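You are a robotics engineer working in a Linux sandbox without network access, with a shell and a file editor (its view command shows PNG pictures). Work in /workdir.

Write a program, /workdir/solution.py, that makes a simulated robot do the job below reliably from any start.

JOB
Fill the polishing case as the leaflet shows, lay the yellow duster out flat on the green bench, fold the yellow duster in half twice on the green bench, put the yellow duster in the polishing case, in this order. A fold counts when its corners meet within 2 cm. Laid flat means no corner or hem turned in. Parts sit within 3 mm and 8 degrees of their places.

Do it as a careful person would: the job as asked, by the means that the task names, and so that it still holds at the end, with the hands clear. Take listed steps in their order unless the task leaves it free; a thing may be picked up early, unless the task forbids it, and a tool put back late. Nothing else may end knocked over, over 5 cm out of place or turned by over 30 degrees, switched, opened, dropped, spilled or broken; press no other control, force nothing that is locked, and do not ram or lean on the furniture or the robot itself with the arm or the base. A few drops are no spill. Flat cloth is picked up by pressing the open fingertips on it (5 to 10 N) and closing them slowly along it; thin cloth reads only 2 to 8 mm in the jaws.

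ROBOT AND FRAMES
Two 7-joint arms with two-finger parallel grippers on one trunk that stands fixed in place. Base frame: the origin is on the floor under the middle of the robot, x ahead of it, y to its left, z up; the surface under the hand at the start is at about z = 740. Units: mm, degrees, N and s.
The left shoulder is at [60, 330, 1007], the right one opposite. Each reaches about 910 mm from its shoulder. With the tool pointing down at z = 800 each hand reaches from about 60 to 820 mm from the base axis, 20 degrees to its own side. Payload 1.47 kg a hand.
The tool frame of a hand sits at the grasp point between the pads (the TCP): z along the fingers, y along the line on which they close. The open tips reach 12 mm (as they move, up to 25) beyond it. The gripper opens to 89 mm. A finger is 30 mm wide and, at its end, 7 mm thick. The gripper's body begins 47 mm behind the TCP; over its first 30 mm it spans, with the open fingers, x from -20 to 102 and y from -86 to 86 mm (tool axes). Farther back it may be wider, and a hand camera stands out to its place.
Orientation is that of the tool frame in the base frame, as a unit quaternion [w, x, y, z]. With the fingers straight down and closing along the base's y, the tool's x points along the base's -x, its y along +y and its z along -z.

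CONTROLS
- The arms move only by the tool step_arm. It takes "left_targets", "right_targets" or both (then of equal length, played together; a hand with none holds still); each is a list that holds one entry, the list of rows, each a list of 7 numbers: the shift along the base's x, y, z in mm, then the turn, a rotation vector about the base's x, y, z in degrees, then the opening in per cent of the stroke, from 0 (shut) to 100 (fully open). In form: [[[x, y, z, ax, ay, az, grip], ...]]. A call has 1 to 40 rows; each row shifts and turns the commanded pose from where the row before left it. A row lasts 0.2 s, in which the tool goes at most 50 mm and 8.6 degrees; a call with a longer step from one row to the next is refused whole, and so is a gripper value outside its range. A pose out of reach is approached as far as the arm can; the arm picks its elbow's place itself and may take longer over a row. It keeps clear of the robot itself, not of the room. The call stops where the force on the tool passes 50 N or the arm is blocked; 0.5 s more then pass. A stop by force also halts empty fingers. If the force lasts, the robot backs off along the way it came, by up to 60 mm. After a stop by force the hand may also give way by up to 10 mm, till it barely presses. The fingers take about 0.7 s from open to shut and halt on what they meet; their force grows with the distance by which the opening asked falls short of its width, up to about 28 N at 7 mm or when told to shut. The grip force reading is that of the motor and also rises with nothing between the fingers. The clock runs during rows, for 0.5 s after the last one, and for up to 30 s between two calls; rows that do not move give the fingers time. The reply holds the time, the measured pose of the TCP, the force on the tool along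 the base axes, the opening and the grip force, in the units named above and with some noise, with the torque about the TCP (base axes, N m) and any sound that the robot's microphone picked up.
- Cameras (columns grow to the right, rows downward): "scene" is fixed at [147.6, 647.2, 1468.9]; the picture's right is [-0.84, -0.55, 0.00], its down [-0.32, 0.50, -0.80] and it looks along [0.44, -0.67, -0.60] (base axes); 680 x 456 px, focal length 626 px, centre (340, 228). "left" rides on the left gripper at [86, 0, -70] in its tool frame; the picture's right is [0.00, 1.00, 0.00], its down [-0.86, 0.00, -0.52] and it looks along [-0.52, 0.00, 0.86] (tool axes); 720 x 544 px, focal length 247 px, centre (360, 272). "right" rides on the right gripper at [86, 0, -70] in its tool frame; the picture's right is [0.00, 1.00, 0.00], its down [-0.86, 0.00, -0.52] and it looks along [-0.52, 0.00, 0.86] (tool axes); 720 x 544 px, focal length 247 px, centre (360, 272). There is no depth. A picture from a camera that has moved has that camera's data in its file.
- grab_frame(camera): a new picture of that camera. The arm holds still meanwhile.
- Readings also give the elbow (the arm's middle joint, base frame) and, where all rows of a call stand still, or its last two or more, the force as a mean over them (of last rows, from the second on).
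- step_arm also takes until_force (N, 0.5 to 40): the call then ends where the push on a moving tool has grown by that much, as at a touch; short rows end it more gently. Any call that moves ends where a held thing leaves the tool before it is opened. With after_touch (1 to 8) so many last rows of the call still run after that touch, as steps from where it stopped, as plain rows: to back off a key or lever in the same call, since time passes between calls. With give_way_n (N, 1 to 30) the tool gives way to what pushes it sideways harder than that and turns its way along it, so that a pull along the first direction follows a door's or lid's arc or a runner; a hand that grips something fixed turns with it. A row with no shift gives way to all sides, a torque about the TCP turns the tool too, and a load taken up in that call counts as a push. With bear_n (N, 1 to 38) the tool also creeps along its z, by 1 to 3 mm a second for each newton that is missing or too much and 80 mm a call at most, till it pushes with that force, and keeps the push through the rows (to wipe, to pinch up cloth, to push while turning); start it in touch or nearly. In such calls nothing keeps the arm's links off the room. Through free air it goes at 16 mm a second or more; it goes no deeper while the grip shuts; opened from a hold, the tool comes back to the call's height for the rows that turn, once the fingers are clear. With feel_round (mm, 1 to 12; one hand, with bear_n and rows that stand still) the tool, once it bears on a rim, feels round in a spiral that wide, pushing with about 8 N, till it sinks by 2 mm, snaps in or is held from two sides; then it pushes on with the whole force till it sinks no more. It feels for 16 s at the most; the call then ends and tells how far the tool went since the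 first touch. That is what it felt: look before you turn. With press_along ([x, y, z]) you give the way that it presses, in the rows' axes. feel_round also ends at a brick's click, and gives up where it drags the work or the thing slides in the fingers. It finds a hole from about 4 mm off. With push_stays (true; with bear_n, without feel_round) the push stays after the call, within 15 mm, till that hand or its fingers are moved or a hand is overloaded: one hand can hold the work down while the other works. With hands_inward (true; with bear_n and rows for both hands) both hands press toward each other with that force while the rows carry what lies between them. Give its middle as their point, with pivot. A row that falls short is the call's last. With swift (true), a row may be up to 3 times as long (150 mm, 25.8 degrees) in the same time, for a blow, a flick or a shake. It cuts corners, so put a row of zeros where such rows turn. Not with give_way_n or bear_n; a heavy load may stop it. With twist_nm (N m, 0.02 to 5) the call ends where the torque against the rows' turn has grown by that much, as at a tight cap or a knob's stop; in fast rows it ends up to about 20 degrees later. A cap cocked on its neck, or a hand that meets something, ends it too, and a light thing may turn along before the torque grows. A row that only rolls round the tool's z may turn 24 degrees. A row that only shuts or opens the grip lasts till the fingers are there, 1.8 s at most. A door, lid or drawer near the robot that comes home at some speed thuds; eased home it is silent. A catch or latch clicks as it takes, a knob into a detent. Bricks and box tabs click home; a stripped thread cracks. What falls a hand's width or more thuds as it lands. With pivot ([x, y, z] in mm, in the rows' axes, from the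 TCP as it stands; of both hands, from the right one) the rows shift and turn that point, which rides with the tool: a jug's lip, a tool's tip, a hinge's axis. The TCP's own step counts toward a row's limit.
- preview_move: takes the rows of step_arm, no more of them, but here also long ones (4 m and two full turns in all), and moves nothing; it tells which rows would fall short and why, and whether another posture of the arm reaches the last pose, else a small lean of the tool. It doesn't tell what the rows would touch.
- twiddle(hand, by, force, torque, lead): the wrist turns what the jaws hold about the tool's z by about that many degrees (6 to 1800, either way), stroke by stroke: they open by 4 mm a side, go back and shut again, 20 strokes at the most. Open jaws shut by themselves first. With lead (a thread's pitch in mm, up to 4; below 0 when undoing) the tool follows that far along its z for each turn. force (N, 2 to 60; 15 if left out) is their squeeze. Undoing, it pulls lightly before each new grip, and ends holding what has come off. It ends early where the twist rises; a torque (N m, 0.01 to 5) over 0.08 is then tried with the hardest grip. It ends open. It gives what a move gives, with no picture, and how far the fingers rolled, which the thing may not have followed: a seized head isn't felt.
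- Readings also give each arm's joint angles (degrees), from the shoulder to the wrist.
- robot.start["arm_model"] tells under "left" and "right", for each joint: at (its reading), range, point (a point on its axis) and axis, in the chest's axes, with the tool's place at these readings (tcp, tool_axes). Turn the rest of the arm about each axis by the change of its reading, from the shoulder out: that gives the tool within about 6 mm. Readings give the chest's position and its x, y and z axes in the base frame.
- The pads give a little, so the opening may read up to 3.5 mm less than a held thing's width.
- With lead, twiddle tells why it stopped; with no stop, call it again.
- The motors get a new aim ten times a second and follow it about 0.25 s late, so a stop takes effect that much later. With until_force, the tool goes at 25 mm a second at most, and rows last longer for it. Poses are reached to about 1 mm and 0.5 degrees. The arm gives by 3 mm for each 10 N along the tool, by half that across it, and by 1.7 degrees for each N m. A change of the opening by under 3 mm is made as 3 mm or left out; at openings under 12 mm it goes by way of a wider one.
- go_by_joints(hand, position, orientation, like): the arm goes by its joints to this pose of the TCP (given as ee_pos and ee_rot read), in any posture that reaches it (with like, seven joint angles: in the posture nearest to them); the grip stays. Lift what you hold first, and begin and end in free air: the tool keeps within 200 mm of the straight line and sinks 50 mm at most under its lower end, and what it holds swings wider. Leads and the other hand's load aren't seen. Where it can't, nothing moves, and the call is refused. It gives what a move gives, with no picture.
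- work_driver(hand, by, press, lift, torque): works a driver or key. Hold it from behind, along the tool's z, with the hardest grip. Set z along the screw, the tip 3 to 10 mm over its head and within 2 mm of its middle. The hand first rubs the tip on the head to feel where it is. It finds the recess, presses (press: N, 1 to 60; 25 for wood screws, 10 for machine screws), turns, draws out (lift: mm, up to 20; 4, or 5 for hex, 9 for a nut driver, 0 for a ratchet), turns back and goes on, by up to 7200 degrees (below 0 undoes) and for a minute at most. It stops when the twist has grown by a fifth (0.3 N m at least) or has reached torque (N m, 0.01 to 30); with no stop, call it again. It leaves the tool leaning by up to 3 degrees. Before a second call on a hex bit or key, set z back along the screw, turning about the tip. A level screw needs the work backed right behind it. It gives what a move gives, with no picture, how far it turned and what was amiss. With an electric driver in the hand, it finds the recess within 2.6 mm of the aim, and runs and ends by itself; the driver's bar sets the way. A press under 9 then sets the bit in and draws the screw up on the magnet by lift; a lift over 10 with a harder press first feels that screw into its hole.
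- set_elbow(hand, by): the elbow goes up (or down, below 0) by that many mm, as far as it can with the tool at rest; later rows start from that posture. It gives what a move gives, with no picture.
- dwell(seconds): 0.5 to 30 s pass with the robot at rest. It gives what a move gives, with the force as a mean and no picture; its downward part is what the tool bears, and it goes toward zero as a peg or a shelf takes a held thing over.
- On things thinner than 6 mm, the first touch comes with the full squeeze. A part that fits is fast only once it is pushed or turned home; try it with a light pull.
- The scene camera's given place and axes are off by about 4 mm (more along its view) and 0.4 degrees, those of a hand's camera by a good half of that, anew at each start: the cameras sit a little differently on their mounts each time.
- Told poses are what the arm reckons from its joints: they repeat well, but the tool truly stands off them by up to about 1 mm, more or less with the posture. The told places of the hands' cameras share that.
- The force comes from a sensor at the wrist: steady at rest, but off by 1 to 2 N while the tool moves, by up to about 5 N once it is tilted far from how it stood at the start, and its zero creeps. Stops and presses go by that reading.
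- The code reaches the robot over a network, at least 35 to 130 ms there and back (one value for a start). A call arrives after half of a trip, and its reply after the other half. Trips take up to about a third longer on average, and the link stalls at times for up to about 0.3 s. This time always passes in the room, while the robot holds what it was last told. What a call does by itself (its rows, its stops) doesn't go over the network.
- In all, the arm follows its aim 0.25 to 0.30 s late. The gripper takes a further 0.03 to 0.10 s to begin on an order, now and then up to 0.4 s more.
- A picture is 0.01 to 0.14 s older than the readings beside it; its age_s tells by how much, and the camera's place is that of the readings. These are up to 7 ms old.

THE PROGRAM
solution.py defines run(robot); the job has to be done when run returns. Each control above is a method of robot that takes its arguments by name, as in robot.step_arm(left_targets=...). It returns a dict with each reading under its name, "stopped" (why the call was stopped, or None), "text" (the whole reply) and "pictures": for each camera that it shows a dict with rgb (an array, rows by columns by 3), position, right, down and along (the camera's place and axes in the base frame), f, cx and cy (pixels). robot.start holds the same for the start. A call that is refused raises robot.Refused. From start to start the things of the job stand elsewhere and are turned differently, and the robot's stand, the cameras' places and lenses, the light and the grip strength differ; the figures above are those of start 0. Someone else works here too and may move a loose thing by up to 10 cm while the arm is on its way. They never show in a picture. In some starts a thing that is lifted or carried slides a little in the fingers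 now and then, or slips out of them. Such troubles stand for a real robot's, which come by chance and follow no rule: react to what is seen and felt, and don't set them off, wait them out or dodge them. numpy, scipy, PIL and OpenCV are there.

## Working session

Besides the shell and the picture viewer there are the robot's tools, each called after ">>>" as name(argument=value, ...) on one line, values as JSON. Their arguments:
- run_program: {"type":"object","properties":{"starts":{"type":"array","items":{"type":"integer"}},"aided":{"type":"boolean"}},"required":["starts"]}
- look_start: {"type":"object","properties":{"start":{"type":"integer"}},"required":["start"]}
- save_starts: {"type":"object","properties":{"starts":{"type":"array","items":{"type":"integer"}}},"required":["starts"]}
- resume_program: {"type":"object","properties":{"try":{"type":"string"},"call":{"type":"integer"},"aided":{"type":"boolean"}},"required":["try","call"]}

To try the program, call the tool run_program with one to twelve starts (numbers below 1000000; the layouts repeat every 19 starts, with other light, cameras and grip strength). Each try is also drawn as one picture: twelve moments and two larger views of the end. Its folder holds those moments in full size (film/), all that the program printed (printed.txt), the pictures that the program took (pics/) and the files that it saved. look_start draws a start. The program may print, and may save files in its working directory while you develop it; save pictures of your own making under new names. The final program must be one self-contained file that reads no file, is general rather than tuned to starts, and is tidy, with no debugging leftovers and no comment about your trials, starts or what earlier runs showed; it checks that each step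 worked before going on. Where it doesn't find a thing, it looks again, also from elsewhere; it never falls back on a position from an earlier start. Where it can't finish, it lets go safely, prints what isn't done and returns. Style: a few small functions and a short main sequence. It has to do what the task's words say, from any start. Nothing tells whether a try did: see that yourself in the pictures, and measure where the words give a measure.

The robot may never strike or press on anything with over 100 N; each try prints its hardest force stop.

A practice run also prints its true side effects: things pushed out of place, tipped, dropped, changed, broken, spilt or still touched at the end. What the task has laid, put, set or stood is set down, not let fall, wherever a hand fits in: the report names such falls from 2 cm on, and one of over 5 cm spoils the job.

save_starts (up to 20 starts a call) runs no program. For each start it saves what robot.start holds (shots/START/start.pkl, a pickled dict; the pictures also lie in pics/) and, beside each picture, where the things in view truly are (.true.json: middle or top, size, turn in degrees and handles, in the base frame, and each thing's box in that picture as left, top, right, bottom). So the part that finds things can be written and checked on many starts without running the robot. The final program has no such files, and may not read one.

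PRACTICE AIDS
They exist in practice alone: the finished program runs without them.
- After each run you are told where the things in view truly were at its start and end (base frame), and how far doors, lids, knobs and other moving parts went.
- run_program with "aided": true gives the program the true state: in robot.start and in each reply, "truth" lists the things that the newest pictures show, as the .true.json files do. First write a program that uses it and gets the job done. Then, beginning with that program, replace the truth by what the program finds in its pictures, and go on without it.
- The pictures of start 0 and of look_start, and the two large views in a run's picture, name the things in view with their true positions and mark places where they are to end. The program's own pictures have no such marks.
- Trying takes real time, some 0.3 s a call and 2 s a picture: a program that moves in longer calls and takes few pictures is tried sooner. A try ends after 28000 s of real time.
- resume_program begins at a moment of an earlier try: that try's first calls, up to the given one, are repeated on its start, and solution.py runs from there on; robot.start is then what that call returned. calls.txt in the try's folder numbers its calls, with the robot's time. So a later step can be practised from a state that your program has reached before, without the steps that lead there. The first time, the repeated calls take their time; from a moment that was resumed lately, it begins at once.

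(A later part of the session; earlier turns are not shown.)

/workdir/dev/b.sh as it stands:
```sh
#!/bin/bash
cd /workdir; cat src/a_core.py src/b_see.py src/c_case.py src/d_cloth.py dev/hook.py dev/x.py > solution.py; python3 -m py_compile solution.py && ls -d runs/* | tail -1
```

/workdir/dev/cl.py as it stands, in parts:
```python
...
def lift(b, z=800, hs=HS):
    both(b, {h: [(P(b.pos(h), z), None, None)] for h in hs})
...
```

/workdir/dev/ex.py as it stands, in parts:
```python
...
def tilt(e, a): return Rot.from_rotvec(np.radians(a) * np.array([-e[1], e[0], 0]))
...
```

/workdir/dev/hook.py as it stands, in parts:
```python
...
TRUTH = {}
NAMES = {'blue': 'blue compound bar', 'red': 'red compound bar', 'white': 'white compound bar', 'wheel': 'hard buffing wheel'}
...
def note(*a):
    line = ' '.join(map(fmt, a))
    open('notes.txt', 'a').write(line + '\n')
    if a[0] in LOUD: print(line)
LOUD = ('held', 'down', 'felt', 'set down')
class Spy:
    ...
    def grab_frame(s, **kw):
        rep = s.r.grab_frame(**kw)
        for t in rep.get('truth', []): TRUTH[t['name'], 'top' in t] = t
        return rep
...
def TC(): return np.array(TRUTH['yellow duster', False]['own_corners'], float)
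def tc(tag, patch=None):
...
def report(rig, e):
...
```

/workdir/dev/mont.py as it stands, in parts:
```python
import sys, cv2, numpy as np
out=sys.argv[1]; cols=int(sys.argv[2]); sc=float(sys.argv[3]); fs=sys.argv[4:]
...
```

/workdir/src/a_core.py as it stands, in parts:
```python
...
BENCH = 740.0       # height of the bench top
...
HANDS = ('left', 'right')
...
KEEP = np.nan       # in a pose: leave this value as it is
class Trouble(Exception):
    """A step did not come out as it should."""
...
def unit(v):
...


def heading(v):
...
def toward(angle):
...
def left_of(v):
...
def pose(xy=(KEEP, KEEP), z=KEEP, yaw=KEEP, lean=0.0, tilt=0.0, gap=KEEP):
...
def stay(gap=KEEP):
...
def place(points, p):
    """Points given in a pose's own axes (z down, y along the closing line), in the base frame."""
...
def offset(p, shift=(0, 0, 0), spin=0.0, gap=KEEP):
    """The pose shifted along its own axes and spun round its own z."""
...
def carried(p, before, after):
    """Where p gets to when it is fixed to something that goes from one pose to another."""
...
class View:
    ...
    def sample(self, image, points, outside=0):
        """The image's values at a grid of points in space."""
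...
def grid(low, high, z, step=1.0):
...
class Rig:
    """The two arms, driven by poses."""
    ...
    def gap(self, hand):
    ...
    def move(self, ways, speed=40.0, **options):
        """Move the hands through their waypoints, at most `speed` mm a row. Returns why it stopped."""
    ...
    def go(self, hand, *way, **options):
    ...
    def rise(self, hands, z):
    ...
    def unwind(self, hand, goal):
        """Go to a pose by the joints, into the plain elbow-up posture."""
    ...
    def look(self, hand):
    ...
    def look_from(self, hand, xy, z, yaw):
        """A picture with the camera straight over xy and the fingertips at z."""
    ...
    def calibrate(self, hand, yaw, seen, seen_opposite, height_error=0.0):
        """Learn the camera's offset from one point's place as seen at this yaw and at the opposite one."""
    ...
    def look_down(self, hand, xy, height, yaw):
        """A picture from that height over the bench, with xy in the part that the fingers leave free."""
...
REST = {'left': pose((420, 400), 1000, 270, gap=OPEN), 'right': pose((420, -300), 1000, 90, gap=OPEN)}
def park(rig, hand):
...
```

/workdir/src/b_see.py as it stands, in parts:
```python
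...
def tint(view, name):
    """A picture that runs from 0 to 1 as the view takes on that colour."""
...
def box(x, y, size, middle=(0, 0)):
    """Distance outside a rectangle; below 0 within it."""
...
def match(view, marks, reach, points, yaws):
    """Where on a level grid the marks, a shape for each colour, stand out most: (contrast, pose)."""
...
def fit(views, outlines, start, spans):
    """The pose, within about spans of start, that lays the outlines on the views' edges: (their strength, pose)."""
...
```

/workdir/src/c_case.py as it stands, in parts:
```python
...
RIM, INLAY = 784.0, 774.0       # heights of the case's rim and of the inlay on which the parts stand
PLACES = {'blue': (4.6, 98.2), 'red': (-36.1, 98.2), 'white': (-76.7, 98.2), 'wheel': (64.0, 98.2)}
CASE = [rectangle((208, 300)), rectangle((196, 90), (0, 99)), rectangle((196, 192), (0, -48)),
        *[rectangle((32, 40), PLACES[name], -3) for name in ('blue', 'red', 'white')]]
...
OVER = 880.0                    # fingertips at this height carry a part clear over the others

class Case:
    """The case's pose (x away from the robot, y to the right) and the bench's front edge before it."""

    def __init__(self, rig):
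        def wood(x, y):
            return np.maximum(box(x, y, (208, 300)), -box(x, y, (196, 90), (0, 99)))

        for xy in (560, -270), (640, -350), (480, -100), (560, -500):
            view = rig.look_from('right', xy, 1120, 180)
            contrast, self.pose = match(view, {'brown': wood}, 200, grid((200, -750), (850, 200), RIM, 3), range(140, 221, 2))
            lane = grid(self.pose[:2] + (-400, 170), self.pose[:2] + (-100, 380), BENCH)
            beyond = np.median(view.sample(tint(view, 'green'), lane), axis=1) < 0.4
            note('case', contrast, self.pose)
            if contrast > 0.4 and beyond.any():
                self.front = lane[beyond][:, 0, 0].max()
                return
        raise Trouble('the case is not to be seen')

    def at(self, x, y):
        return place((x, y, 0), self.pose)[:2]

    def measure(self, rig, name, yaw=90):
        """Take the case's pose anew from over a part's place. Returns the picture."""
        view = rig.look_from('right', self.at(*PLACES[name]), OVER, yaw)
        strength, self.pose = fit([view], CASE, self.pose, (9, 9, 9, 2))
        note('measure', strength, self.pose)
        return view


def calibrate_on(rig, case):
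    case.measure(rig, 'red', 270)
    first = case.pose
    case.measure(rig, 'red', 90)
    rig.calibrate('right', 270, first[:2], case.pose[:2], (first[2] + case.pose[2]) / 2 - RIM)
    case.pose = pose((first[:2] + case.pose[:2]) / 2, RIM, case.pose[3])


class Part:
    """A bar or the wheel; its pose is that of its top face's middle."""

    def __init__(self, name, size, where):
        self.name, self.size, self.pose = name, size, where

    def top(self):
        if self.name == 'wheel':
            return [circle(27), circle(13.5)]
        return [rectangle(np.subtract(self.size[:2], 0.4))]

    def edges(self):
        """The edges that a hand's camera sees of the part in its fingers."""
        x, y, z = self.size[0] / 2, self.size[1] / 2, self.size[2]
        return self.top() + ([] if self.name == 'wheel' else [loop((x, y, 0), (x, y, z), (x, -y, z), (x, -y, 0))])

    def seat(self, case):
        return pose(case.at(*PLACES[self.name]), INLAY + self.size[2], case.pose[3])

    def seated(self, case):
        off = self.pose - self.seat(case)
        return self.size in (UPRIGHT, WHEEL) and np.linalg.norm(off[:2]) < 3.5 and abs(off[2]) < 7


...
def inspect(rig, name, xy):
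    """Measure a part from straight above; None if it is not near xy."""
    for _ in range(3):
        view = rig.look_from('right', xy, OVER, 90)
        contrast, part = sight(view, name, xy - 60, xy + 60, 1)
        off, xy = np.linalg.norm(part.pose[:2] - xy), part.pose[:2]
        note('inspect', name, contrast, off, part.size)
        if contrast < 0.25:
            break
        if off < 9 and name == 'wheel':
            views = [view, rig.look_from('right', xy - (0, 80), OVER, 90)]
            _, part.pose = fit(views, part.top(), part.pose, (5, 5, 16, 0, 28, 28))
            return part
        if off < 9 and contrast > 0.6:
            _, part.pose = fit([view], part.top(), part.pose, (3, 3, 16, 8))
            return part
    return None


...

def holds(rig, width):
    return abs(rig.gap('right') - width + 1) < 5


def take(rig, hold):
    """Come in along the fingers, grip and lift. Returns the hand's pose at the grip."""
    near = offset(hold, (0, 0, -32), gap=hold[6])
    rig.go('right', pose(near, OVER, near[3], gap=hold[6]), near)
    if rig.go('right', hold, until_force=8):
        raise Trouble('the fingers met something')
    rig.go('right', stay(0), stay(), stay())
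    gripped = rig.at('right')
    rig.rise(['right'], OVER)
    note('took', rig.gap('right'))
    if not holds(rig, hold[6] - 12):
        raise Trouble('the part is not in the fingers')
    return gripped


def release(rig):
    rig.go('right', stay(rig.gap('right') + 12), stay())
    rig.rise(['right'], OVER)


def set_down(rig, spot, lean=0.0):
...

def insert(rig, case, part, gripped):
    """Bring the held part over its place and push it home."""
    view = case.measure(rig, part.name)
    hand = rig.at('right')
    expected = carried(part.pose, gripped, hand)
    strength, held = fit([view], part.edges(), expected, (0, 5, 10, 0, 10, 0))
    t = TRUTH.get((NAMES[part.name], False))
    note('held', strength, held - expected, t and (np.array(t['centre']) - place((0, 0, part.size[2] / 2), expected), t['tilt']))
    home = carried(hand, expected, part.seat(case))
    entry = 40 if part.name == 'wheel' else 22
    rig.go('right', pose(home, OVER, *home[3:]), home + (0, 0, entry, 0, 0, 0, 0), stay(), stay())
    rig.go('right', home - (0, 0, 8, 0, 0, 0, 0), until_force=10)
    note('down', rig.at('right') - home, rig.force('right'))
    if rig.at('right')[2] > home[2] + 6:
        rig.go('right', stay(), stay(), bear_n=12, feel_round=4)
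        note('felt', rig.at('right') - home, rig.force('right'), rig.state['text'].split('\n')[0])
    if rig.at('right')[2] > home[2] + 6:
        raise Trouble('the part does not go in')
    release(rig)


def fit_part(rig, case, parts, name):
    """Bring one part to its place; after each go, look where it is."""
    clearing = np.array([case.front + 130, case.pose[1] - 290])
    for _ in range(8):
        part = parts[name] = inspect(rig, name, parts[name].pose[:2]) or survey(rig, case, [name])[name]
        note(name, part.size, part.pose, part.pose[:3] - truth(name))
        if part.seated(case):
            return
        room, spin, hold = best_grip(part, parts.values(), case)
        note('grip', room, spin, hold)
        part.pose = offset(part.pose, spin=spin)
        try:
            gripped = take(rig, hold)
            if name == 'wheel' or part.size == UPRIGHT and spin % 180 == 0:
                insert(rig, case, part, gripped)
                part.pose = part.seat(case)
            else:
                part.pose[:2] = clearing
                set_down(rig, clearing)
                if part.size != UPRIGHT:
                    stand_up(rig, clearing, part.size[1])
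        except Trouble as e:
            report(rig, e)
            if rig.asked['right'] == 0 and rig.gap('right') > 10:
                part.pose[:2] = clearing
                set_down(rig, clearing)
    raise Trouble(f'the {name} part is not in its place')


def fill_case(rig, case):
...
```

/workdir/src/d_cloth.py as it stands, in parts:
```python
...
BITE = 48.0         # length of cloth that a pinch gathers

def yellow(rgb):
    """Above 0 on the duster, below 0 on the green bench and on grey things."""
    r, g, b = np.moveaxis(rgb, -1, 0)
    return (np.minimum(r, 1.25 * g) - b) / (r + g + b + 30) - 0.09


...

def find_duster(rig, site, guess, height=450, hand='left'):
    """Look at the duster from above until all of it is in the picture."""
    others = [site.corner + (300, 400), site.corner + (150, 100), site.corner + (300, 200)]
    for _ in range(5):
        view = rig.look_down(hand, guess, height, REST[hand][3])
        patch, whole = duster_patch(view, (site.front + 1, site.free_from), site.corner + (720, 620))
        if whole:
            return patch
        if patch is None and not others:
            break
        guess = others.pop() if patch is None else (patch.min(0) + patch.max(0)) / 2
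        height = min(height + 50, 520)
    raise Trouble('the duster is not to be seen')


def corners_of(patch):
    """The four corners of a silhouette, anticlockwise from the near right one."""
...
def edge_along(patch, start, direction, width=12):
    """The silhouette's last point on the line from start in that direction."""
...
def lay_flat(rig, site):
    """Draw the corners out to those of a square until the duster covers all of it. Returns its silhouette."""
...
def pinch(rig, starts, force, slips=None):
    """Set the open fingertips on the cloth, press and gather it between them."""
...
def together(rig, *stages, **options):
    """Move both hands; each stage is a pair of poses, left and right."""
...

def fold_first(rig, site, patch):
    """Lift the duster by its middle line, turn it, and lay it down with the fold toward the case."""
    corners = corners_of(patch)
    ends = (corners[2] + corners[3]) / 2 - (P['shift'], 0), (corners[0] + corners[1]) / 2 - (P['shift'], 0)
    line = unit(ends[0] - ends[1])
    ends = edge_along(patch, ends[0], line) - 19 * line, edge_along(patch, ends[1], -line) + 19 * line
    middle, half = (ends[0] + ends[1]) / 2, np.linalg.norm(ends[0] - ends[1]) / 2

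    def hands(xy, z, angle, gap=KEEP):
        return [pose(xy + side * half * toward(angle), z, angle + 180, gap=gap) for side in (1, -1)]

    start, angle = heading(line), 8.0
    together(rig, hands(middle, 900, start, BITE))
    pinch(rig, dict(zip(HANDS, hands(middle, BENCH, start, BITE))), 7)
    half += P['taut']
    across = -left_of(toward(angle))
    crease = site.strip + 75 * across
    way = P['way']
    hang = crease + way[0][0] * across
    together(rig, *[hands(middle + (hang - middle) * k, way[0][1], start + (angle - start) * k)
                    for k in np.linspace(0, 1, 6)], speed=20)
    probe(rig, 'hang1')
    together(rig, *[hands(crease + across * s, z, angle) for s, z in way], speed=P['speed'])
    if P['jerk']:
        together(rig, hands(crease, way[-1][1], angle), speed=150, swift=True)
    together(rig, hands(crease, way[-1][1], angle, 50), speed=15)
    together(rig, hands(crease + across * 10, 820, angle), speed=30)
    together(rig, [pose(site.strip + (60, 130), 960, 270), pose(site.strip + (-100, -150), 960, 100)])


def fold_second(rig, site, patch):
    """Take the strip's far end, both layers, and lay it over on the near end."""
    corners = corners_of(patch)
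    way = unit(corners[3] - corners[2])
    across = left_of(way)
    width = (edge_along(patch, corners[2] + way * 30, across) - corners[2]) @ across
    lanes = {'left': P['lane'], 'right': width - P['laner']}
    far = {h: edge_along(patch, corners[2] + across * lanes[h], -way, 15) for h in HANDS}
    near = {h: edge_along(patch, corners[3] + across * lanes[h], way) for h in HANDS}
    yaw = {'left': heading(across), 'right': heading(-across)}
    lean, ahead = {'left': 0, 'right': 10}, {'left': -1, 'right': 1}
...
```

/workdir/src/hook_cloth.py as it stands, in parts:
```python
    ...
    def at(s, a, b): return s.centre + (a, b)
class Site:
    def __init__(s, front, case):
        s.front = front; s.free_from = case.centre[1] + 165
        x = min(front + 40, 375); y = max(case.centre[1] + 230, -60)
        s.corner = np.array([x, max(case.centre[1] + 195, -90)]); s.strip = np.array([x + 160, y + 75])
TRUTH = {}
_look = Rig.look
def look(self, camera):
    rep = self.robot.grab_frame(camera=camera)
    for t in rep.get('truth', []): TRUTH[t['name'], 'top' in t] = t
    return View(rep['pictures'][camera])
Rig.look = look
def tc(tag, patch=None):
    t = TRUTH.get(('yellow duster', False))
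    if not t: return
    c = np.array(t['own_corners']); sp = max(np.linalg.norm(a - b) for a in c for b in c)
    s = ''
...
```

>>> run_program(starts=[19,32], aided=true)

```text
start 19: the program ran to its end; ended at 272 s after 180 calls; force stops 0; side effects: none; picture: runs/080_start19/film.png
truly, at the start (base frame, mm): white compound bar middle [391.0, -273.0, 783.0], turned 133.0 degrees; red compound bar middle [359.0, -195.0, 783.0], turned 77.0 degrees; blue compound bar middle [365.0, -415.0, 783.0], turned 171.0 degrees; hard buffing wheel middle [329.0, -339.0, 758.0], turned -69.0 degrees; yellow duster middle [709.0, 323.0, 753.0], its own corners [[586.0, 264.0, 741.0], [803.0, 238.0, 741.0], [821.0, 393.0, 741.0], [621.0, 420.0, 741.0]], 40% lying open; green bench top [695.0, -192.0, 740.0], turned -90.0 degrees; polishing case top [534.0, -217.0, 758.0], turned -90.0 degrees; polishing case middle [534.0, -265.0, 779.0], turned -90.0 degrees; polishing board middle [492.0, -265.0, 746.0], turned -90.0 degrees
truly, at the end (base frame, mm): white compound bar middle [457.0, -363.0, 805.0], turned 90.0 degrees; red compound bar middle [498.0, -363.0, 805.0], turned 90.0 degrees; blue compound bar middle [538.0, -363.0, 805.0], turned -90.0 degrees; hard buffing wheel middle [596.0, -363.0, 784.0], turned -67.0 degrees; yellow duster middle [709.0, 323.0, 753.0], its own corners [[586.0, 264.0, 741.0], [803.0, 238.0, 741.0], [821.0, 393.0, 741.0], [621.0, 420.0, 741.0]], 40% lying open; green bench top [695.0, -192.0, 740.0], turned -90.0 degrees; polishing case top [534.0, -218.0, 758.0], turned -90.0 degrees; polishing case middle [534.0, -265.0, 779.0], turned -90.0 degrees; polishing board middle [492.0, -265.0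, 746.0], turned -90.0 degrees; polishing leaflet middle [838.0, -199.0, 873.0], turned -104.0 degrees; red tape gun middle [694.0, 579.0, 769.0], turned 10.0 degrees
held 0.90 [0.0, 4.0, -4.8, 0.0, -1.3, 0.0] [0.3, 0.4, -1.2] 0
down [1.0, 0.8, 1.0, 360.1, -0.1, 0.1] [-0.1, 0.5, 0.3]
held 0.95 [0.0, -1.3, -1.4, 0.0, 1.7, 0.0] [0.4, -1.1, 0.4] 0
down [0.2, 0.4, -0.2, 360.1, -0.1, 0.1] [-0.1, -0.2, -0.4]
held 0.78 [0.0, -7.0, 1.6, 0.0, 3.4, 0.0] [-0.5, -2.3, -0.9] 0
TROUBLE the right hand did not get there: stopped in row 5 (right hand): the held thing left the tool; the commanded pose is now the measured one [[420.0, 400.0, 1000.0, 270.0, -0.0, -0.0, 89.0], [456.0, -307.0, 880.0, 122.0, 0.0, 0.0, 0.0]] ['stopped in row 5 (right hand): the held thing left the tool; the commanded pose is now the measured one']
held 0.96 [0.0, 3.6, -6.1, 0.0, -1.1, 0.0] [0.8, 0.7, -3.3] 0
down [1.6, 0.2, 3.0, 360.1, -0.2, 0.0] [1.3, 0.6, -0.2]
TROUBLE the part is not in the fingers [[420.0, 400.0, 1000.0, 270.0, -0.0, -0.0, 89.0], [318.0, -339.0, 881.0, 180.0, -19.0, -1.0, 0.0]] []
held 1.08 [0.0, -5.2, 3.4, 0.0, -2.2, 0.0] [-0.1, -1.3, 0.7] 1
down [-0.4, 1.1, 28.2, 0.3, -0.1, -0.0] [-0.8, 0.0, -0.4]
felt [-1.2, 0.4, -0.6, 0.3, -0.5, -0.7] [-1.4, 0.5, 1.7] time_s: 259.8
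FILLED

start 32: the program ran to its end; ended at 349 s after 232 calls; force stops 0; side effects: none; picture: runs/080_start32/film.png
truly, at the start (base frame, mm): white compound bar middle [424.0, -115.0, 783.0], turned -55.0 degrees; red compound bar middle [393.0, -183.0, 783.0], turned 14.0 degrees; blue compound bar middle [452.0, -482.0, 755.0], turned -6.0 degrees; hard buffing wheel middle [411.0, -300.0, 762.0], turned -162.0 degrees; yellow duster middle [673.0, 247.0, 753.0], its own corners [[542.0, 212.0, 741.0], [749.0, 146.0, 741.0], [796.0, 296.0, 741.0], [605.0, 359.0, 741.0]], 40% lying open; green bench top [745.0, -192.0, 740.0], turned -90.0 degrees; polishing case top [584.0, -217.0, 758.0], turned -90.0 degrees; polishing board middle [542.0, -265.0, 746.0], turned -90.0 degrees; polishing case middle [584.0, -265.0, 779.0], turned -90.0 degrees
truly, at the end (base frame, mm): white compound bar middle [508.0, -363.0, 805.0], turned -90.0 degrees; red compound bar middle [548.0, -363.0, 805.0], turned -90.0 degrees; blue compound bar middle [588.0, -363.0, 805.0], turned -90.0 degrees; hard buffing wheel middle [646.0, -363.0, 784.0], turned -161.0 degrees; yellow duster middle [673.0, 247.0, 753.0], its own corners [[542.0, 212.0, 741.0], [749.0, 146.0, 741.0], [796.0, 296.0, 741.0], [605.0, 359.0, 741.0]], 40% lying open; polishing case top [584.0, -217.0, 758.0], turned -90.0 degrees; polishing case middle [584.0, -265.0, 779.0], turned -90.0 degrees; polishing board middle [542.0, -265.0, 746.0], turned -90.0 degrees; polishing leaflet middle [873.0, -191.0, 873.0], turned -104.0 degrees
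set down [488.7, -553.9, 751.5, 180.5, 0.0, 0.1, 0.0]
set down [488.6, -556.2, 784.6, 180.0, 39.9, 0.1, 0.0]
held 0.90 [0.0, 4.9, -4.4, 0.0, -1.2, 0.0] [0.4, 0.7, 0.3] 180
down [0.7, -0.2, -0.1, 0.4, 0.1, -0.1] [0.3, -0.3, 0.8]
TROUBLE the right hand did not get there: stopped in row 12 (right hand): the held thing left the tool; the commanded pose is now the measured one [[420.0, 400.0, 1000.0, 270.0, 0.0, -0.0, 89.0], [459.0, -223.0, 879.0, 199.0, 0.0, -0.0, 0.0]] ['stopped in row 12 (right hand): the held thing left the tool; the commanded pose is now the measured one']
held 0.76 [0.0, -5.6, 5.7, 0.0, 2.2, 0.0] [-0.0, -0.8, 1.5] 0
down [0.1, 0.2, 11.2, 0.3, -0.0, -0.0] [-0.4, 0.2, 0.0]
felt [-0.9, 0.2, -1.6, 0.0, -0.6, -0.3] [0.2, 0.2, 1.0] time_s: 261.6
held 0.70 [0.0, -5.5, 1.9, 0.0, 2.9, 0.0] [-0.2, -1.5, -0.2] 0
down [0.4, -0.3, 0.5, 360.0, 0.2, -0.2] [0.3, 0.1, 0.2]
held 1.01 [0.0, 2.8, -3.7, 0.0, 0.9, 0.0] [0.6, -1.6, 1.4] 1
down [-0.0, 0.7, 28.0, 0.1, 0.0, 0.2] [0.3, -0.1, -0.3]
felt [-0.8, 0.2, -1.6, 0.2, -0.7, -0.3] [-0.1, -0.5, 0.8] time_s: 337.8
FILLED
```

```bash
cd /workdir; sed -n '1,200p' runs/080_start19/notes.txt | cut -c1-130 | grep -v "^held\|^down\|^felt"
```

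```text
case 0.73 [530.0, -270.0, 784.0, 180.0, 0.0, 0.0]
measure 0.75 [536.0, -267.8, 781.5, 180.3, 0.0, 0.0]
measure 1.09 [529.2, -261.3, 781.5, 180.3, 0.0, 0.0]
error [-3.3, 3.4, 2.5]
survey blue 0.81 [360.0, -426.5, 836.0, 160.0, 0.0, 0.0]
inspect blue 0.92 10.77 22 30 62
inspect blue 0.93 1.00 22 30 62
survey red 0.42 [472.0, -376.5, 814.0, 160.0, 0.0, 0.0]
inspect red 0.35 21.93 22 30 62
inspect red 0.34 5.39 22 30 62
inspect red 0.34 1.41 22 30 62
survey white 0.55 [384.0, -288.5, 836.0, 230.0, 0.0, 0.0]
inspect white 0.77 16.16 22 30 62
inspect white 0.87 0.00 22 30 62
survey wheel 0.44 [324.0, -336.5, 760.0, 180.0, 0.0, 0.0]
inspect wheel 0.73 3.16 54 54 20
survey red 0.73 [356.0, -198.5, 814.0, 160.0, 0.0, 0.0]
inspect red 0.92 3.61 22 30 62
inspect blue 0.93 0.00 22 30 62
blue 22 30 62 [364.5, -415.5, 812.4, 261.7, 0.0, 0.0] [-0.5, -0.5, -1.6]
grip 7.17 180 [364.5, -415.5, 786.4, 81.7, -0.0, 0.0, 42.0]
took 30.00
measure 1.03 [532.5, -265.0, 784.1, 180.2, 0.0, 0.0]
inspect blue 0.94 1.00 22 30 62
blue 22 30 62 [536.6, -363.7, 835.0, 180.8, 0.0, 0.0] [-1.4, -0.7, -1.0]
inspect red 0.92 0.00 22 30 62
red 22 30 62 [358.1, -195.7, 813.8, 167.2, 0.0, 0.0] [-0.9, -0.7, -0.2]
grip 7.63 0 [358.1, -195.7, 787.8, 167.2, 0.0, 0.0, 42.0]
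took 30.00
measure 0.99 [532.6, -264.9, 783.7, 180.2, 0.0, 0.0]
inspect red 0.95 1.00 22 30 62
red 22 30 62 [496.6, -363.5, 833.5, 180.4, 0.0, 0.0] [-1.4, -0.5, -2.5]
inspect white 0.85 0.00 22 30 62
white 22 30 62 [390.0, -273.8, 814.6, 223.8, 0.0, 0.0] [-1.0, -0.8, 0.6]
grip 6.99 0 [390.0, -273.8, 788.6, -136.2, 0.0, 0.0, 42.0]
took 30.00
measure 0.95 [532.7, -264.8, 783.8, 180.3, 0.0, 0.0]
TROUBLE the right hand did not get there: stopped in row 5 (right hand): the held thing left the tool; the commanded pose is now t
inspect white 0.72 62.30 22 30 62
inspect white 0.90 8.25 22 30 62
white 22 30 62 [456.3, -296.1, 821.7, 107.3, 0.0, 0.0] [-0.7, -1.1, 1.7]
grip 7.22 0 [456.3, -296.1, 795.7, 107.3, 0.0, 0.0, 42.0]
took 30.00
measure 0.97 [532.7, -264.6, 783.9, 180.3, 0.0, 0.0]
inspect white 0.91 0.00 22 30 62
white 22 30 62 [456.1, -363.8, 837.1, 180.4, 0.0, 0.0] [-0.9, -0.8, 1.1]
inspect wheel 0.77 1.00 54 54 20
wheel 54 54 20 [324.3, -339.5, 767.5, 180.0, -21.7, -0.5] [-4.7, -0.5, -12.5]
grip 7.98 0 [328.7, -339.4, 756.3, -180.0, -21.7, -0.5, 66.0]
took 0.00
TROUBLE the part is not in the fingers
inspect wheel 0.74 1.00 54 54 20
wheel 54 54 20 [324.4, -339.7, 766.9, 180.0, -20.9, -0.7] [-4.6, -0.7, -13.1]
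grip 7.98 0 [328.7, -339.6, 755.7, -180.0, -20.9, -0.7, 66.0]
took 53.60
measure 0.92 [532.0, -265.2, 784.4, 180.2, 0.0, 0.0]
inspect wheel 0.76 1.41 54 54 20
wheel 54 54 20 [595.2, -363.7, 793.5, 180.0, -0.3, -0.2] [-0.8, -0.7, -0.5]
```

```bash
cd /workdir; python3 - <<'E'
s=open('src/c_case.py').read()
s=s.replace("PLACES = {'blue': (4.6, 98.2), 'red': (-36.1, 98.2), 'white': (-76.7, 98.2), 'wheel': (64.0, 98.2)}","PLACES = {'blue': (4.5, 98), 'red': (-36, 98), 'white': (-76.5, 98), 'wheel': (62, 98)}")
i=s.index('class Case'); j=s.index('class Part')
s=s[:i]+'''class Case:
    """The case's pose (x away from the robot, y to the right) and the x of the bench's front edge."""

    def __init__(self, rig):
        self.find(rig)
        spot = self.at(*PLACES['red'])
        one, other = (fit([rig.look_from('right', spot, OVER, yaw)], CASE, self.pose, (12, 12, 10, 2))[1] for yaw in (270, 90))
        rig.calibrate('right', 270, one[:2], other[:2], (one[2] + other[2]) / 2 - RIM)
        self.pose = pose((one[:2] + other[:2]) / 2, RIM, other[3])
        note('calibrated', one, other, rig.camera_error['right'])

    def at(self, x, y):
        return place((x, y, 0), self.pose)[:2]

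    def find(self, rig):
        def wood(x, y):
            return np.maximum(box(x, y, (208, 300)), -box(x, y, (196, 90), (0, 99)))

        for xy in (560, -270), (640, -350), (480, -100), (560, -500):
            view = rig.look_from('right', xy, 1120, 180)
            contrast, self.pose = match(view, {'brown': wood}, 200, grid((200, -750), (850, 200), RIM, 3), range(140, 221, 2))
            lane = grid(self.pose[:2] + (-400, 170), self.pose[:2] + (-100, 380), BENCH)
            beyond = np.median(view.sample(tint(view, 'green'), lane), axis=1) < 0.4
            note('case', contrast, self.pose)
            if contrast > 0.4 and beyond.any():
                self.front = lane[beyond][:, 0, 0].max()
                return
        raise Trouble('the case is not to be seen')

    def measure(self, view):
        """Take the case's pose anew from a close picture. False if the case is not about where it was."""
        strength, found = fit([view], CASE, self.pose, (8, 8, 3, 2))
        note('measure', strength, found, found - self.pose)
        if strength > 0.55:
            self.pose = pose(found, RIM, found[3])
        return strength > 0.55


'''+s[j:]
i=s.index('    def edges(self)'); j=s.index('    def seat(self')
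s=s[:i]+s[j:]
s=s.replace("if contrast < 0.25:","if contrast < 0.4:")
i=s.index('def take'); j=s.index('def release')
s=s[:i]+'''def take(rig, hold):
    """Come in along the fingers, grip and lift. Returns the hand's pose at the grip."""
    near = offset(hold, (0, 0, -34), gap=hold[6])
    rig.go('right', pose(near, OVER, near[3], gap=hold[6]), near, stay())
    if rig.go('right', hold, until_force=8):
        note('touched', rig.at('right') - hold)
        rig.go('right', offset(rig.at('right'), (0, 0, -2)))
    rig.go('right', stay(0), stay(), stay())
    gripped = rig.at('right')
    note('shut', rig.gap('right'))
    if abs(rig.gap('right') - (hold[6] - 12)) > 7:
        release(rig)
        raise Trouble('the fingers did not shut on the part')
    rig.rise(['right'], OVER)
    if rig.gap('right') < 10:
        raise Trouble('the part has slipped')
    return gripped


'''+s[j:]
i=s.index('def holds'); j=s.index('def take')
s=s[:i]+s[j:]
i=s.index('def insert'); j=s.index('def fit_part')
s=s[:i]+'''def insert(rig, case, part, gripped):
    """Bring the held part over its place and push it home."""
    for _ in range(3):
        home = carried(gripped, part.pose, part.seat(case))
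        rig.go('right', pose(home, OVER, *home[3:]))
        if case.measure(rig.look('right')):
            break
        case.find(rig)
    t = TRUTH.get((NAMES[part.name], False))
    note('held', t and (np.array(t['centre']) - place((0, 0, part.size[2] / 2), carried(part.pose, gripped, rig.at('right'))), t['tilt']))
    home = carried(gripped, part.pose, part.seat(case))
    rig.go('right', pose(home, home[2] + (44 if part.name == 'wheel' else 28), *home[3:]), stay(), stay())
    rig.go('right', pose(home, home[2] - 9, *home[3:]), until_force=10)
    note('down', rig.at('right')[:3] - home[:3])
    if rig.at('right')[2] > home[2] + 6:
        rig.go('right', stay(), stay(), bear_n=12, feel_round=4)
        note('felt', rig.at('right')[:3] - home[:3])
    if rig.at('right')[2] > home[2] + 6 or rig.gap('right') < 10:
        raise Trouble('the part does not go in')
    release(rig)


'''+s[j:]
open('src/c_case.py','w').write(s)

s=open('src/d_cloth.py').read()
s=s.replace('''def yellow(rgb):''','''class Site:
    """Where the duster is laid out (its near right corner) and where its folded strip goes (the middle)."""

    def __init__(self, rig, case):
        y = case.pose[1]
        view = rig.look_from('right', (case.front + 100, y + 130), 1040, 90)
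        lane = grid((case.front + 45, y + 60), (case.front + 110, y + 300), BENCH + 8)
        taken = np.median(view.sample(tint(view, 'green'), lane), axis=0) < 0.3
        self.front, self.free_from = case.front, lane[0, taken, 1].max(initial=y + 150) + 5
        x = min(case.front + 40, 375)
        self.corner = np.array([x, max(self.free_from + 30, -60)])
        self.strip = np.array([x + 160, max(self.free_from + 65, -25) + 75])
        note('site', self.front - case.pose[0], self.free_from - y)


def yellow(rgb):''')
s=s.replace("def find_duster(rig, site, guess, height=450, hand='left'):","def find_duster(rig, site, guess, height=450, yaw=270):")
s=s.replace("view = rig.look_down(hand, guess, height, REST[hand][3])","view = rig.look_down('left', guess, height, yaw)")
i=s.index('def fold_first')
s=s[:i]+'''def fold_first(rig, site, patch):
    """Lift the duster by its middle line, turn it, and lay it down with the fold toward the case."""
    corners = corners_of(patch)
    ends = (corners[2] + corners[3]) / 2, (corners[0] + corners[1]) / 2
    line = unit(ends[0] - ends[1])
    ends = edge_along(patch, ends[0], line) - 19 * line, edge_along(patch, ends[1], -line) + 19 * line
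    middle, half = (ends[0] + ends[1]) / 2, np.linalg.norm(ends[0] - ends[1]) / 2

    def hands(xy, z, angle, gap=KEEP):
        return [pose(xy + side * half * toward(angle), z, angle + 180, gap=gap) for side in (1, -1)]

    start, angle = heading(line), 8.0
    across = -left_of(toward(angle))
    crease = site.strip + 75 * across
    hang = crease - 230 * across
    together(rig, hands(middle, 900, start, BITE))
    pinch(rig, dict(zip(HANDS, hands(middle, BENCH, start, BITE))), 7)
    together(rig, *[hands(middle + (hang - middle) * k, 905, start + (angle - start) * k)
                    for k in np.linspace(0, 1, 6)], speed=20)
    probe(rig, 'hang1')
    together(rig, *[hands(crease - across * s, z, angle)
                    for s, z in ((230, 905), (230, 892), (120, 870), (30, 800), (0, 758))], speed=30)
    together(rig, hands(crease, 758, angle, 50), speed=15)
    together(rig, hands(crease + across * 10, 820, angle), speed=30)
    together(rig, [pose(site.strip + (60, 130), 960, 270), pose(site.strip + (-100, -150), 960, 100)])


def fold_second(rig, patch):
    """Take the strip's far end, both layers, and lay it over on the near end."""
    corners = corners_of(patch)
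    way = unit(corners[3] - corners[2])
    across = left_of(way)
    width = (edge_along(patch, corners[2] + way * 30, across) - corners[2]) @ across
    lanes = {'left': 25, 'right': width - 22}
    far = {h: edge_along(patch, corners[2] + across * lanes[h], -way, 15) for h in HANDS}
    near = {h: edge_along(patch, corners[3] + across * lanes[h], way) for h in HANDS}
    yaw = {'left': heading(across), 'right': heading(-across)}
    lean, ahead = {'left': 0, 'right': 10}, {'left': -1, 'right': 1}
    G = P['G']
    shift = across * P['aside']

    def hands(share, z, tilt, more=0.0, gap=KEEP, spread=5):
        """Poses at that share of the way, `more` mm further on, pointing back by tilt."""
        return [pose(far[h] + (near[h] + shift - far[h]) * share + way * more, z, yaw[h], lean[h] + spread, -tilt * ahead[h], gap)
                for h in HANDS]

    starts = dict(zip(HANDS, hands(0, BENCH, 0, G / 2 - 3, G, 0)))
    starts['left'][5] = -1.9
    rig.move({h: [pose(p[:2] + toward(p[3]) * -40, 860, *p[3:])] for h, p in starts.items()})
    pinch(rig, starts, 11, {h: ahead[h] * G / 2 for h in HANDS})
    together(rig, hands(0, 790, 0, G + 8), speed=12)
    probe(rig, 'lift2')
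    together(rig, hands(0.32, 830, 0), hands(0.5, 843, 5), hands(0.68, 820, 20), hands(1, 768, 40, -P['short']), speed=12)
    together(rig, hands(1, 768, 40, -P['short'], 40), speed=12)
    together(rig, hands(1, 808, 40, 40 - P['short']), speed=8)
    together(rig, hands(1, 830, 0, -70, 0), speed=30)
    probe(rig, 'let2')
    rig.go('right', pose(near['right'] + across * 100, 900, yaw['right']))
    rig.go('left', *[pose(near['left'] + way * s, z) for s, z in ((-70, 750), (20, 748), (20, 860))], speed=10)


def put_in_case(rig, case, patch):
    """Take the folded duster by the first fold and draw it in over the case's wall."""
    corners = corners_of(patch)
    along = unit(corners[1] - corners[0])
    inward = left_of(along)
    edge = edge_along(patch, corners[0] + along * 38, -inward)
    aside = (edge - patch.mean(0)) @ along
    start = pose(edge + inward * 15, BENCH, heading(along) + 180, gap=38)
    rig.go('right', pose(start, 880, start[3], gap=38))
    pinch(rig, {'right': start}, 5, {'right': -19})
    rig.go('right', pose(edge + inward * 50, 805), pose(edge + inward * 95, 910), speed=12)
    way = [(223, 910), (195, 876), (135, 846), (45, 811), (-4, 778)]
    rig.go('right', *[pose(case.at(aside, -s), z, case.pose[3]) for s, z in way], speed=12)
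    rig.go('right', stay(36), pose(z=830), speed=12)
'''
open('src/d_cloth.py','w').write(s)
s=open('dev/hook.py').read()
s+='''P = dict(G=56, short=39, aside=4)
AIDED = [False]
def probe(rig, tag):
    if not AIDED[0]: return
    rig.robot.grab_frame(camera='left'); c = TC(); g = '%.1f %.1f' % (rig.gap('left'), rig.gap('right'))
    if tag == 'hang1': print(tag, g, 'B-T z near %.0f far %.0f' % (c[1, 2] - c[0, 2], c[2, 2] - c[3, 2]))
    elif tag == 'lift2': print(tag, g, 'B2, T2 - tips', (c[2:] - rig.at('left')[:3]).round().astype(int).tolist())
    elif tag == 'let2': tc(tag)
'''
s=s.replace("LOUD = ('held', 'down', 'felt', 'set down')","LOUD = ('held', 'down', 'felt', 'touched', 'site')")
open('dev/hook.py','w').write(s)
E
cat > dev/x.py <<'E'
def run(robot):
    rig = Rig(Spy(robot)); AIDED[0] = 'truth' in robot.start
    try:
        for h in HANDS: rig.unwind(h, REST[h])
        case = Case(rig)
        fill_case(rig, case); print('FILLED')
        site = Site(rig, case); park(rig, 'right')
        patch = lay_flat(rig, site)
        one, other = (find_duster(rig, site, patch.mean(0), 400, yaw) for yaw in (90, 270))
        rig.calibrate('left', 90, one.mean(0), other.mean(0)); print('left error', rig.camera_error['left'].round(1))
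        patch = other + (one.mean(0) - other.mean(0)) / 2; tc('flat', patch)
        fold_first(rig, site, patch)
        patch = find_duster(rig, site, site.strip, 300); tc('fold1')
        fold_second(rig, patch)
        patch = find_duster(rig, site, site.strip - (70, 0), 300); tc('fold2')
        park(rig, 'left')
        put_in_case(rig, case, patch)
        rig.look_from('right', case.at(0, -20), 950, 90); tc('case')
        park(rig, 'right')
    except Trouble as e: report(rig, e)
E
dev/b.sh
```

```text
runs/080_start32
```

>>> run_program(starts=[19,27,35], aided=true)

```text
start 19: the program ran to its end; ended at 312 s after 211 calls; force stops 0; side effects: none; picture: runs/081_start19/film.png
truly, at the start (base frame, mm): white compound bar middle [391.0, -273.0, 783.0], turned 133.0 degrees; red compound bar middle [359.0, -195.0, 783.0], turned 77.0 degrees; blue compound bar middle [365.0, -415.0, 783.0], turned 171.0 degrees; hard buffing wheel middle [329.0, -339.0, 758.0], turned -69.0 degrees; yellow duster middle [709.0, 323.0, 753.0], its own corners [[586.0, 264.0, 741.0], [803.0, 238.0, 741.0], [821.0, 393.0, 741.0], [621.0, 420.0, 741.0]], 40% lying open; green bench top [695.0, -192.0, 740.0], turned -90.0 degrees; polishing case top [534.0, -217.0, 758.0], turned -90.0 degrees; polishing case middle [534.0, -265.0, 779.0], turned -90.0 degrees; polishing board middle [492.0, -265.0, 746.0], turned -90.0 degrees
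truly, at the end (base frame, mm): white compound bar middle [457.0, -364.0, 805.0], turned 90.0 degrees; red compound bar middle [497.0, -364.0, 805.0], turned 90.0 degrees; blue compound bar middle [537.0, -364.0, 805.0], turned -90.0 degrees; hard buffing wheel middle [329.0, -339.0, 758.0], turned -69.0 degrees; yellow duster middle [709.0, 323.0, 753.0], its own corners [[586.0, 264.0, 741.0], [803.0, 238.0, 741.0], [821.0, 393.0, 741.0], [621.0, 420.0, 741.0]], 40% lying open; green bench top [695.0, -192.0, 740.0], turned -90.0 degrees; polishing case top [533.0, -218.0, 758.0], turned -90.0 degrees; polishing board middle [492.0, -265.0, 746.0], turned -90.0 degrees; polishing case middle [533.0, -265.0, 779.0], turned -90.0 degrees; red tape gun middle [694.0, 579.0, 769.0], turned 10.0 degrees
held [-1.0, -0.4, 1.0] 0
down [0.6, 0.5, -1.3]
held [1.7, -0.8, -3.3] 0
down [0.4, 1.2, 3.8]
held [1.3, -0.9, -0.1] 0
down [0.0, 0.8, 0.4]
TROUBLE the right hand did not get there: out of reach [[420.0, 400.0, 1000.0, 270.0, 0.0, -0.0, 89.0], [316.0, -340.0, 802.0, 180.0, -17.0, -1.0, 66.0]] ["right hand out of reach, approached as far as the arm can: row 16 (row 16: the arm would meet the robot's body; short by 16.0 mm and 3.0 degrees)"]
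TROUBLE the fingers did not shut on the part [[420.0, 400.0, 1000.0, 270.0, 0.0, -0.0, 89.0], [319.0, -338.0, 880.0, 180.0, -20.0, -1.0, 12.0]] []
TROUBLE the fingers did not shut on the part [[420.0, 400.0, 1000.0, 270.0, 0.0, -0.0, 89.0], [318.0, -340.0, 880.0, 180.0, -19.0, -0.0, 12.0]] []
TROUBLE the fingers did not shut on the part [[420.0, 400.0, 1000.0, 270.0, 0.0, -0.0, 89.0], [319.0, -340.0, 880.0, 180.0, -19.0, 0.0, 12.0]] []
TROUBLE the fingers did not shut on the part [[420.0, 400.0, 1000.0, 270.0, 0.0, -0.0, 89.0], [317.0, -340.0, 880.0, 180.0, -19.0, -1.0, 12.0]] []
TROUBLE the fingers did not shut on the part [[420.0, 400.0, 1000.0, 270.0, 0.0, -0.0, 89.0], [318.0, -340.0, 881.0, 180.0, -19.0, -0.0, 12.0]] []
TROUBLE the fingers did not shut on the part [[420.0, 400.0, 1000.0, 270.0, 0.0, -0.0, 89.0], [318.0, -340.0, 880.0, 180.0, -19.0, -1.0, 12.0]] []
TROUBLE the fingers did not shut on the part [[420.0, 400.0, 1000.0, 270.0, 0.0, -0.0, 89.0], [317.0, -340.0, 880.0, 180.0, -19.0, -0.0, 12.0]] []
TROUBLE the wheel part is not in its place [[420.0, 400.0, 1000.0, 270.0, 0.0, -0.0, 89.0], [317.0, -340.0, 880.0, 180.0, -19.0, -0.0, 12.0]] []

start 27: the program ran to its end; ended at 326 s after 214 calls; force stops 0; side effects: none; picture: runs/081_start27/film.png
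truly, at the start (base frame, mm): white compound bar middle [330.0, -94.0, 771.0], turned -107.0 degrees; red compound bar middle [389.0, -179.0, 783.0], turned 99.0 degrees; blue compound bar middle [386.0, -483.0, 751.0], turned -168.0 degrees; hard buffing wheel middle [325.0, -301.0, 757.0], turned 22.0 degrees; yellow duster middle [606.0, 318.0, 753.0], its own corners [[489.0, 249.0, 741.0], [706.0, 240.0, 741.0], [712.0, 397.0, 741.0], [511.0, 408.0, 741.0]], 40% lying open; green bench top [695.0, -192.0, 740.0], turned -90.0 degrees; polishing case top [534.0, -217.0, 758.0], turned -90.0 degrees; polishing case middle [534.0, -265.0, 779.0], turned -90.0 degrees; polishing board middle [492.0, -265.0, 746.0], turned -90.0 degrees; polishing leaflet middle [809.0, -91.0, 873.0], turned -89.0 degrees
truly, at the end (base frame, mm): white compound bar middle [458.0, -363.0, 805.0], turned -90.0 degrees; red compound bar middle [498.0, -364.0, 805.0], turned 90.0 degrees; blue compound bar middle [538.0, -363.0, 805.0], turned -90.0 degrees; hard buffing wheel middle [325.0, -301.0, 757.0], turned 22.0 degrees; yellow duster middle [606.0, 318.0, 753.0], its own corners [[489.0, 249.0, 741.0], [706.0, 240.0, 741.0], [712.0, 397.0, 741.0], [511.0, 408.0, 741.0]], 40% lying open; green bench top [695.0, -192.0, 740.0], turned -90.0 degrees; polishing case top [534.0, -218.0, 758.0], turned -90.0 degrees; polishing board middle [492.0, -265.0, 746.0], turned -90.0 degrees; polishing case middle [534.0, -265.0, 779.0], turned -90.0 degrees; red tape gun middle [694.0, 579.0, 769.0], turned 10.0 degrees
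6 (row 16: the arm would meet the robot's body; short by 32.0 mm and 6.0 degrees)"]
TROUBLE the right hand did not get there: out of reach [[420.0, 400.0, 1000.0, 270.0, 0.0, 0.0, 89.0], [315.0, -302.0, 822.0, 180.0, -11.0, -1.0, 66.0]] ["right hand out of reach, approached as far as the arm can: row 14 (row 14: the arm would meet the robot's body; short by 4.0 mm and 1.0 degrees)"]
TROUBLE the right hand did not get there: out of reach [[420.0, 400.0, 1000.0, 270.0, 0.0, 0.0, 89.0], [315.0, -301.0, 822.0, 180.0, -11.0, -0.0, 66.0]] ["right hand out of reach, approached as far as the arm can: row 15 (row 15: the arm would meet the robot's body; short by 4.0 mm and 1.0 degrees)"]
TROUBLE the right hand did not get there: out of reach [[420.0, 400.0, 1000.0, 270.0, 0.0, 0.0, 89.0], [316.0, -302.0, 821.0, 180.0, -12.0, -0.0, 66.0]] ["right hand out of reach, approached as far as the arm can: row 16 (row 16: the arm would meet the robot's body; short by 32.0 mm and 6.0 degrees)"]
TROUBLE the right hand did not get there: out of reach [[420.0, 400.0, 1000.0, 270.0, 0.0, 0.0, 89.0], [315.0, -302.0, 821.0, 180.0, -11.0, -1.0, 66.0]] ["right hand out of reach, approached as far as the arm can: row 16 (row 16: the arm would meet the robot's body; short by 32.0 mm and 6.0 degrees)"]
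TROUBLE the right hand did not get there: out of reach [[420.0, 400.0, 1000.0, 270.0, 0.0, 0.0, 89.0], [316.0, -302.0, 822.0, 180.0, -11.0, -0.0, 66.0]] ["right hand out of reach, approached as far as the arm can: row 14 (row 14: the arm would meet the robot's body; short by 4.0 mm and 1.0 degrees)"]
TROUBLE the right hand did not get there: out of reach [[420.0, 400.0, 1000.0, 270.0, 0.0, 0.0, 89.0], [318.0, -301.0, 808.0, 180.0, -14.0, -0.0, 66.0]] ['right hand out of reach, approached as far as the arm can: row 15 (row 15: joint 1, 4 at its end (1 is at the shoulder); short by 22.0 mm and 4.0 degrees)']
TROUBLE the right hand did not get there: out of reach [[420.0, 400.0, 1000.0, 270.0, 0.0, 0.0, 89.0], [315.0, -301.0, 823.0, 180.0, -12.0, -0.0, 66.0]] ["right hand out of reach, approached as far as the arm can: row 15 (row 15: the arm would meet the robot's body; short by 4.0 mm and 1.0 degrees)"]
TROUBLE the wheel part is not in its place [[420.0, 400.0, 1000.0, 270.0, 0.0, 0.0, 89.0], [315.0, -301.0, 823.0, 180.0, -12.0, -0.0, 66.0]] ["right hand out of reach, approached as far as the arm can: row 15 (row 15: the arm would meet the robot's body; short by 4.0 mm and 1.0 degrees)"]

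start 35: the program ran to its end; ended at 379 s after 246 calls; force stops 1, the hardest at 50 N; side effects: lk duster is still touched; picture: runs/081_start35/film.png
truly, at the start (base frame, mm): white compound bar middle [254.0, -163.0, 783.0], turned -33.0 degrees; red compound bar middle [274.0, -208.0, 783.0], turned -90.0 degrees; blue compound bar middle [259.0, -423.0, 783.0], turned -118.0 degrees; hard buffing wheel middle [269.0, -290.0, 762.0], turned 18.0 degrees; yellow duster middle [614.0, 292.0, 753.0], its own corners [[521.0, 193.0, 741.0], [732.0, 245.0, 741.0], [694.0, 398.0, 741.0], [498.0, 352.0, 741.0]], 40% lying open; green bench top [595.0, -192.0, 740.0], turned -90.0 degrees; polishing case top [434.0, -218.0, 758.0], turned -90.0 degrees; polishing case middle [434.0, -265.0, 779.0], turned -90.0 degrees; polishing leaflet middle [685.0, -280.0, 873.0], turned -97.0 degrees; polishing board middle [392.0, -265.0, 746.0], turned -90.0 degrees
truly, at the end (base frame, mm): white compound bar middle [358.0, -363.0, 805.0], turned -90.0 degrees; red compound bar middle [398.0, -363.0, 805.0], turned -90.0 degrees; blue compound bar middle [438.0, -363.0, 805.0], turned -90.0 degrees; hard buffing wheel middle [496.0, -362.0, 784.0], turned 9.0 degrees; yellow duster middle [394.0, 24.0, 760.0], its own corners [[239.0, 74.0, 742.0], [246.0, 67.0, 741.0], [467.0, 103.0, 806.0], [467.0, 104.0, 810.0]], 40% lying open; polishing case top [434.0, -217.0, 758.0], turned -90.0 degrees; polishing board middle [392.0, -265.0, 746.0], turned -90.0 degrees; polishing case middle [434.0, -265.0, 779.0], turned -90.0 degrees; polishing leaflet middle [685.0, -280.0, 873.0], turned -97.0 degrees
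held [-1.0, -0.8, 0.9] 0
down [0.6, 0.2, -0.6]
held [0.2, 0.7, -0.4] 0
down [-0.1, -0.0, 0.4]
held [0.0, 0.3, -0.9] 0
down [0.2, -0.1, 0.9]
touched [0.7, 0.6, 8.1, 359.9, -0.1, -0.4, 0.0]
TROUBLE the fingers did not shut on the part [[420.0, 400.0, 1000.0, 270.0, -0.0, -0.0, 89.0], [269.0, -290.0, 880.0, 195.0, 1.0, -0.0, 12.0]] []
held [-0.2, 0.9, 1.2] 2
down [0.8, -0.1, 4.1]
FILLED
site -220.79 165.00
left error [ 0.1 -0.3 -0. ]
flat seen-true [[1, 1], [-1, 1], [-1, 1], [-2, 0]] area 0.99
hang1 2.4 2.4 B-T z near 5 far -2
fold1 bottom-top near (7, -8) far (6, -4) len 303
lift2 4.4 4.0 B2, T2 - tips [[-2, 22, -2], [-1, 23, 2]]
TROUBLE the left hand did not get there: stopped in row 4 (right hand): the force on the tool passed its limit at 50 N (the readings are from after the stop); the commanded pose is now the measured one [[469.0, 82.0, 808.0, 279.0, 5.0, -0.0, 0.0], [492.0, -24.0, 807.0, 99.0, 15.0, 1.0, 0.0]] ['stops so far: 1, the hardest at 50 N', 'stopped in row 4 (right hand): the force on the tool passed its limit at 50 N (the readings are from after the stop); the commanded pose is now the measured one']
```

```bash
cd /workdir; d=runs/081_start35; ls $d/film | tr '\n' ' '; tail -5 $d/calls.txt; grep -n -B3 -A6 touched $d/notes.txt | cut -c1-150; python3 dev/mont.py dev/a.png 2 1 $(ls $d/pics/*.png | tail -1) $(ls $d/film/* | tail -3)
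```

```text
00_0s.png 01_27s.png 02_43s.png 03_66s.png 04_92s.png 05_110s.png 06_141s.png 07_170s.png 08_215s.png 09_269s.png 10_315s.png 11_379s.png 242 373.8 s step_arm
243 376.2 s step_arm
244 377.7 s step_arm
245 377.8 s grab_frame
246 379.1 s step_arm
49-inspect wheel 0.87 0.00 54 54 20
50-wheel 54 54 20 [269.4, -290.5, 771.1, 180.0, 1.1, -0.2] [0.4, -0.5, -0.9]
51-grip 7.96 345 [269.1, -290.4, 759.1, -165.0, 1.0, -0.5, 66.0]
52:touched [0.7, 0.6, 8.1, 359.9, -0.1, -0.4, 0.0]
53-shut 0.00
54-TROUBLE the fingers did not shut on the part
55-inspect wheel 0.68 48.92 54 54 20
56-inspect wheel 0.76 1.00 54 54 20
57-wheel 54 54 20 [302.6, -253.5, 771.2, 180.0, 2.6, -0.1] [0.6, -0.5, -0.8]
58-grip 7.82 0 [302.0, -253.5, 759.2, -180.0, 2.6, -0.1, 66.0]
```

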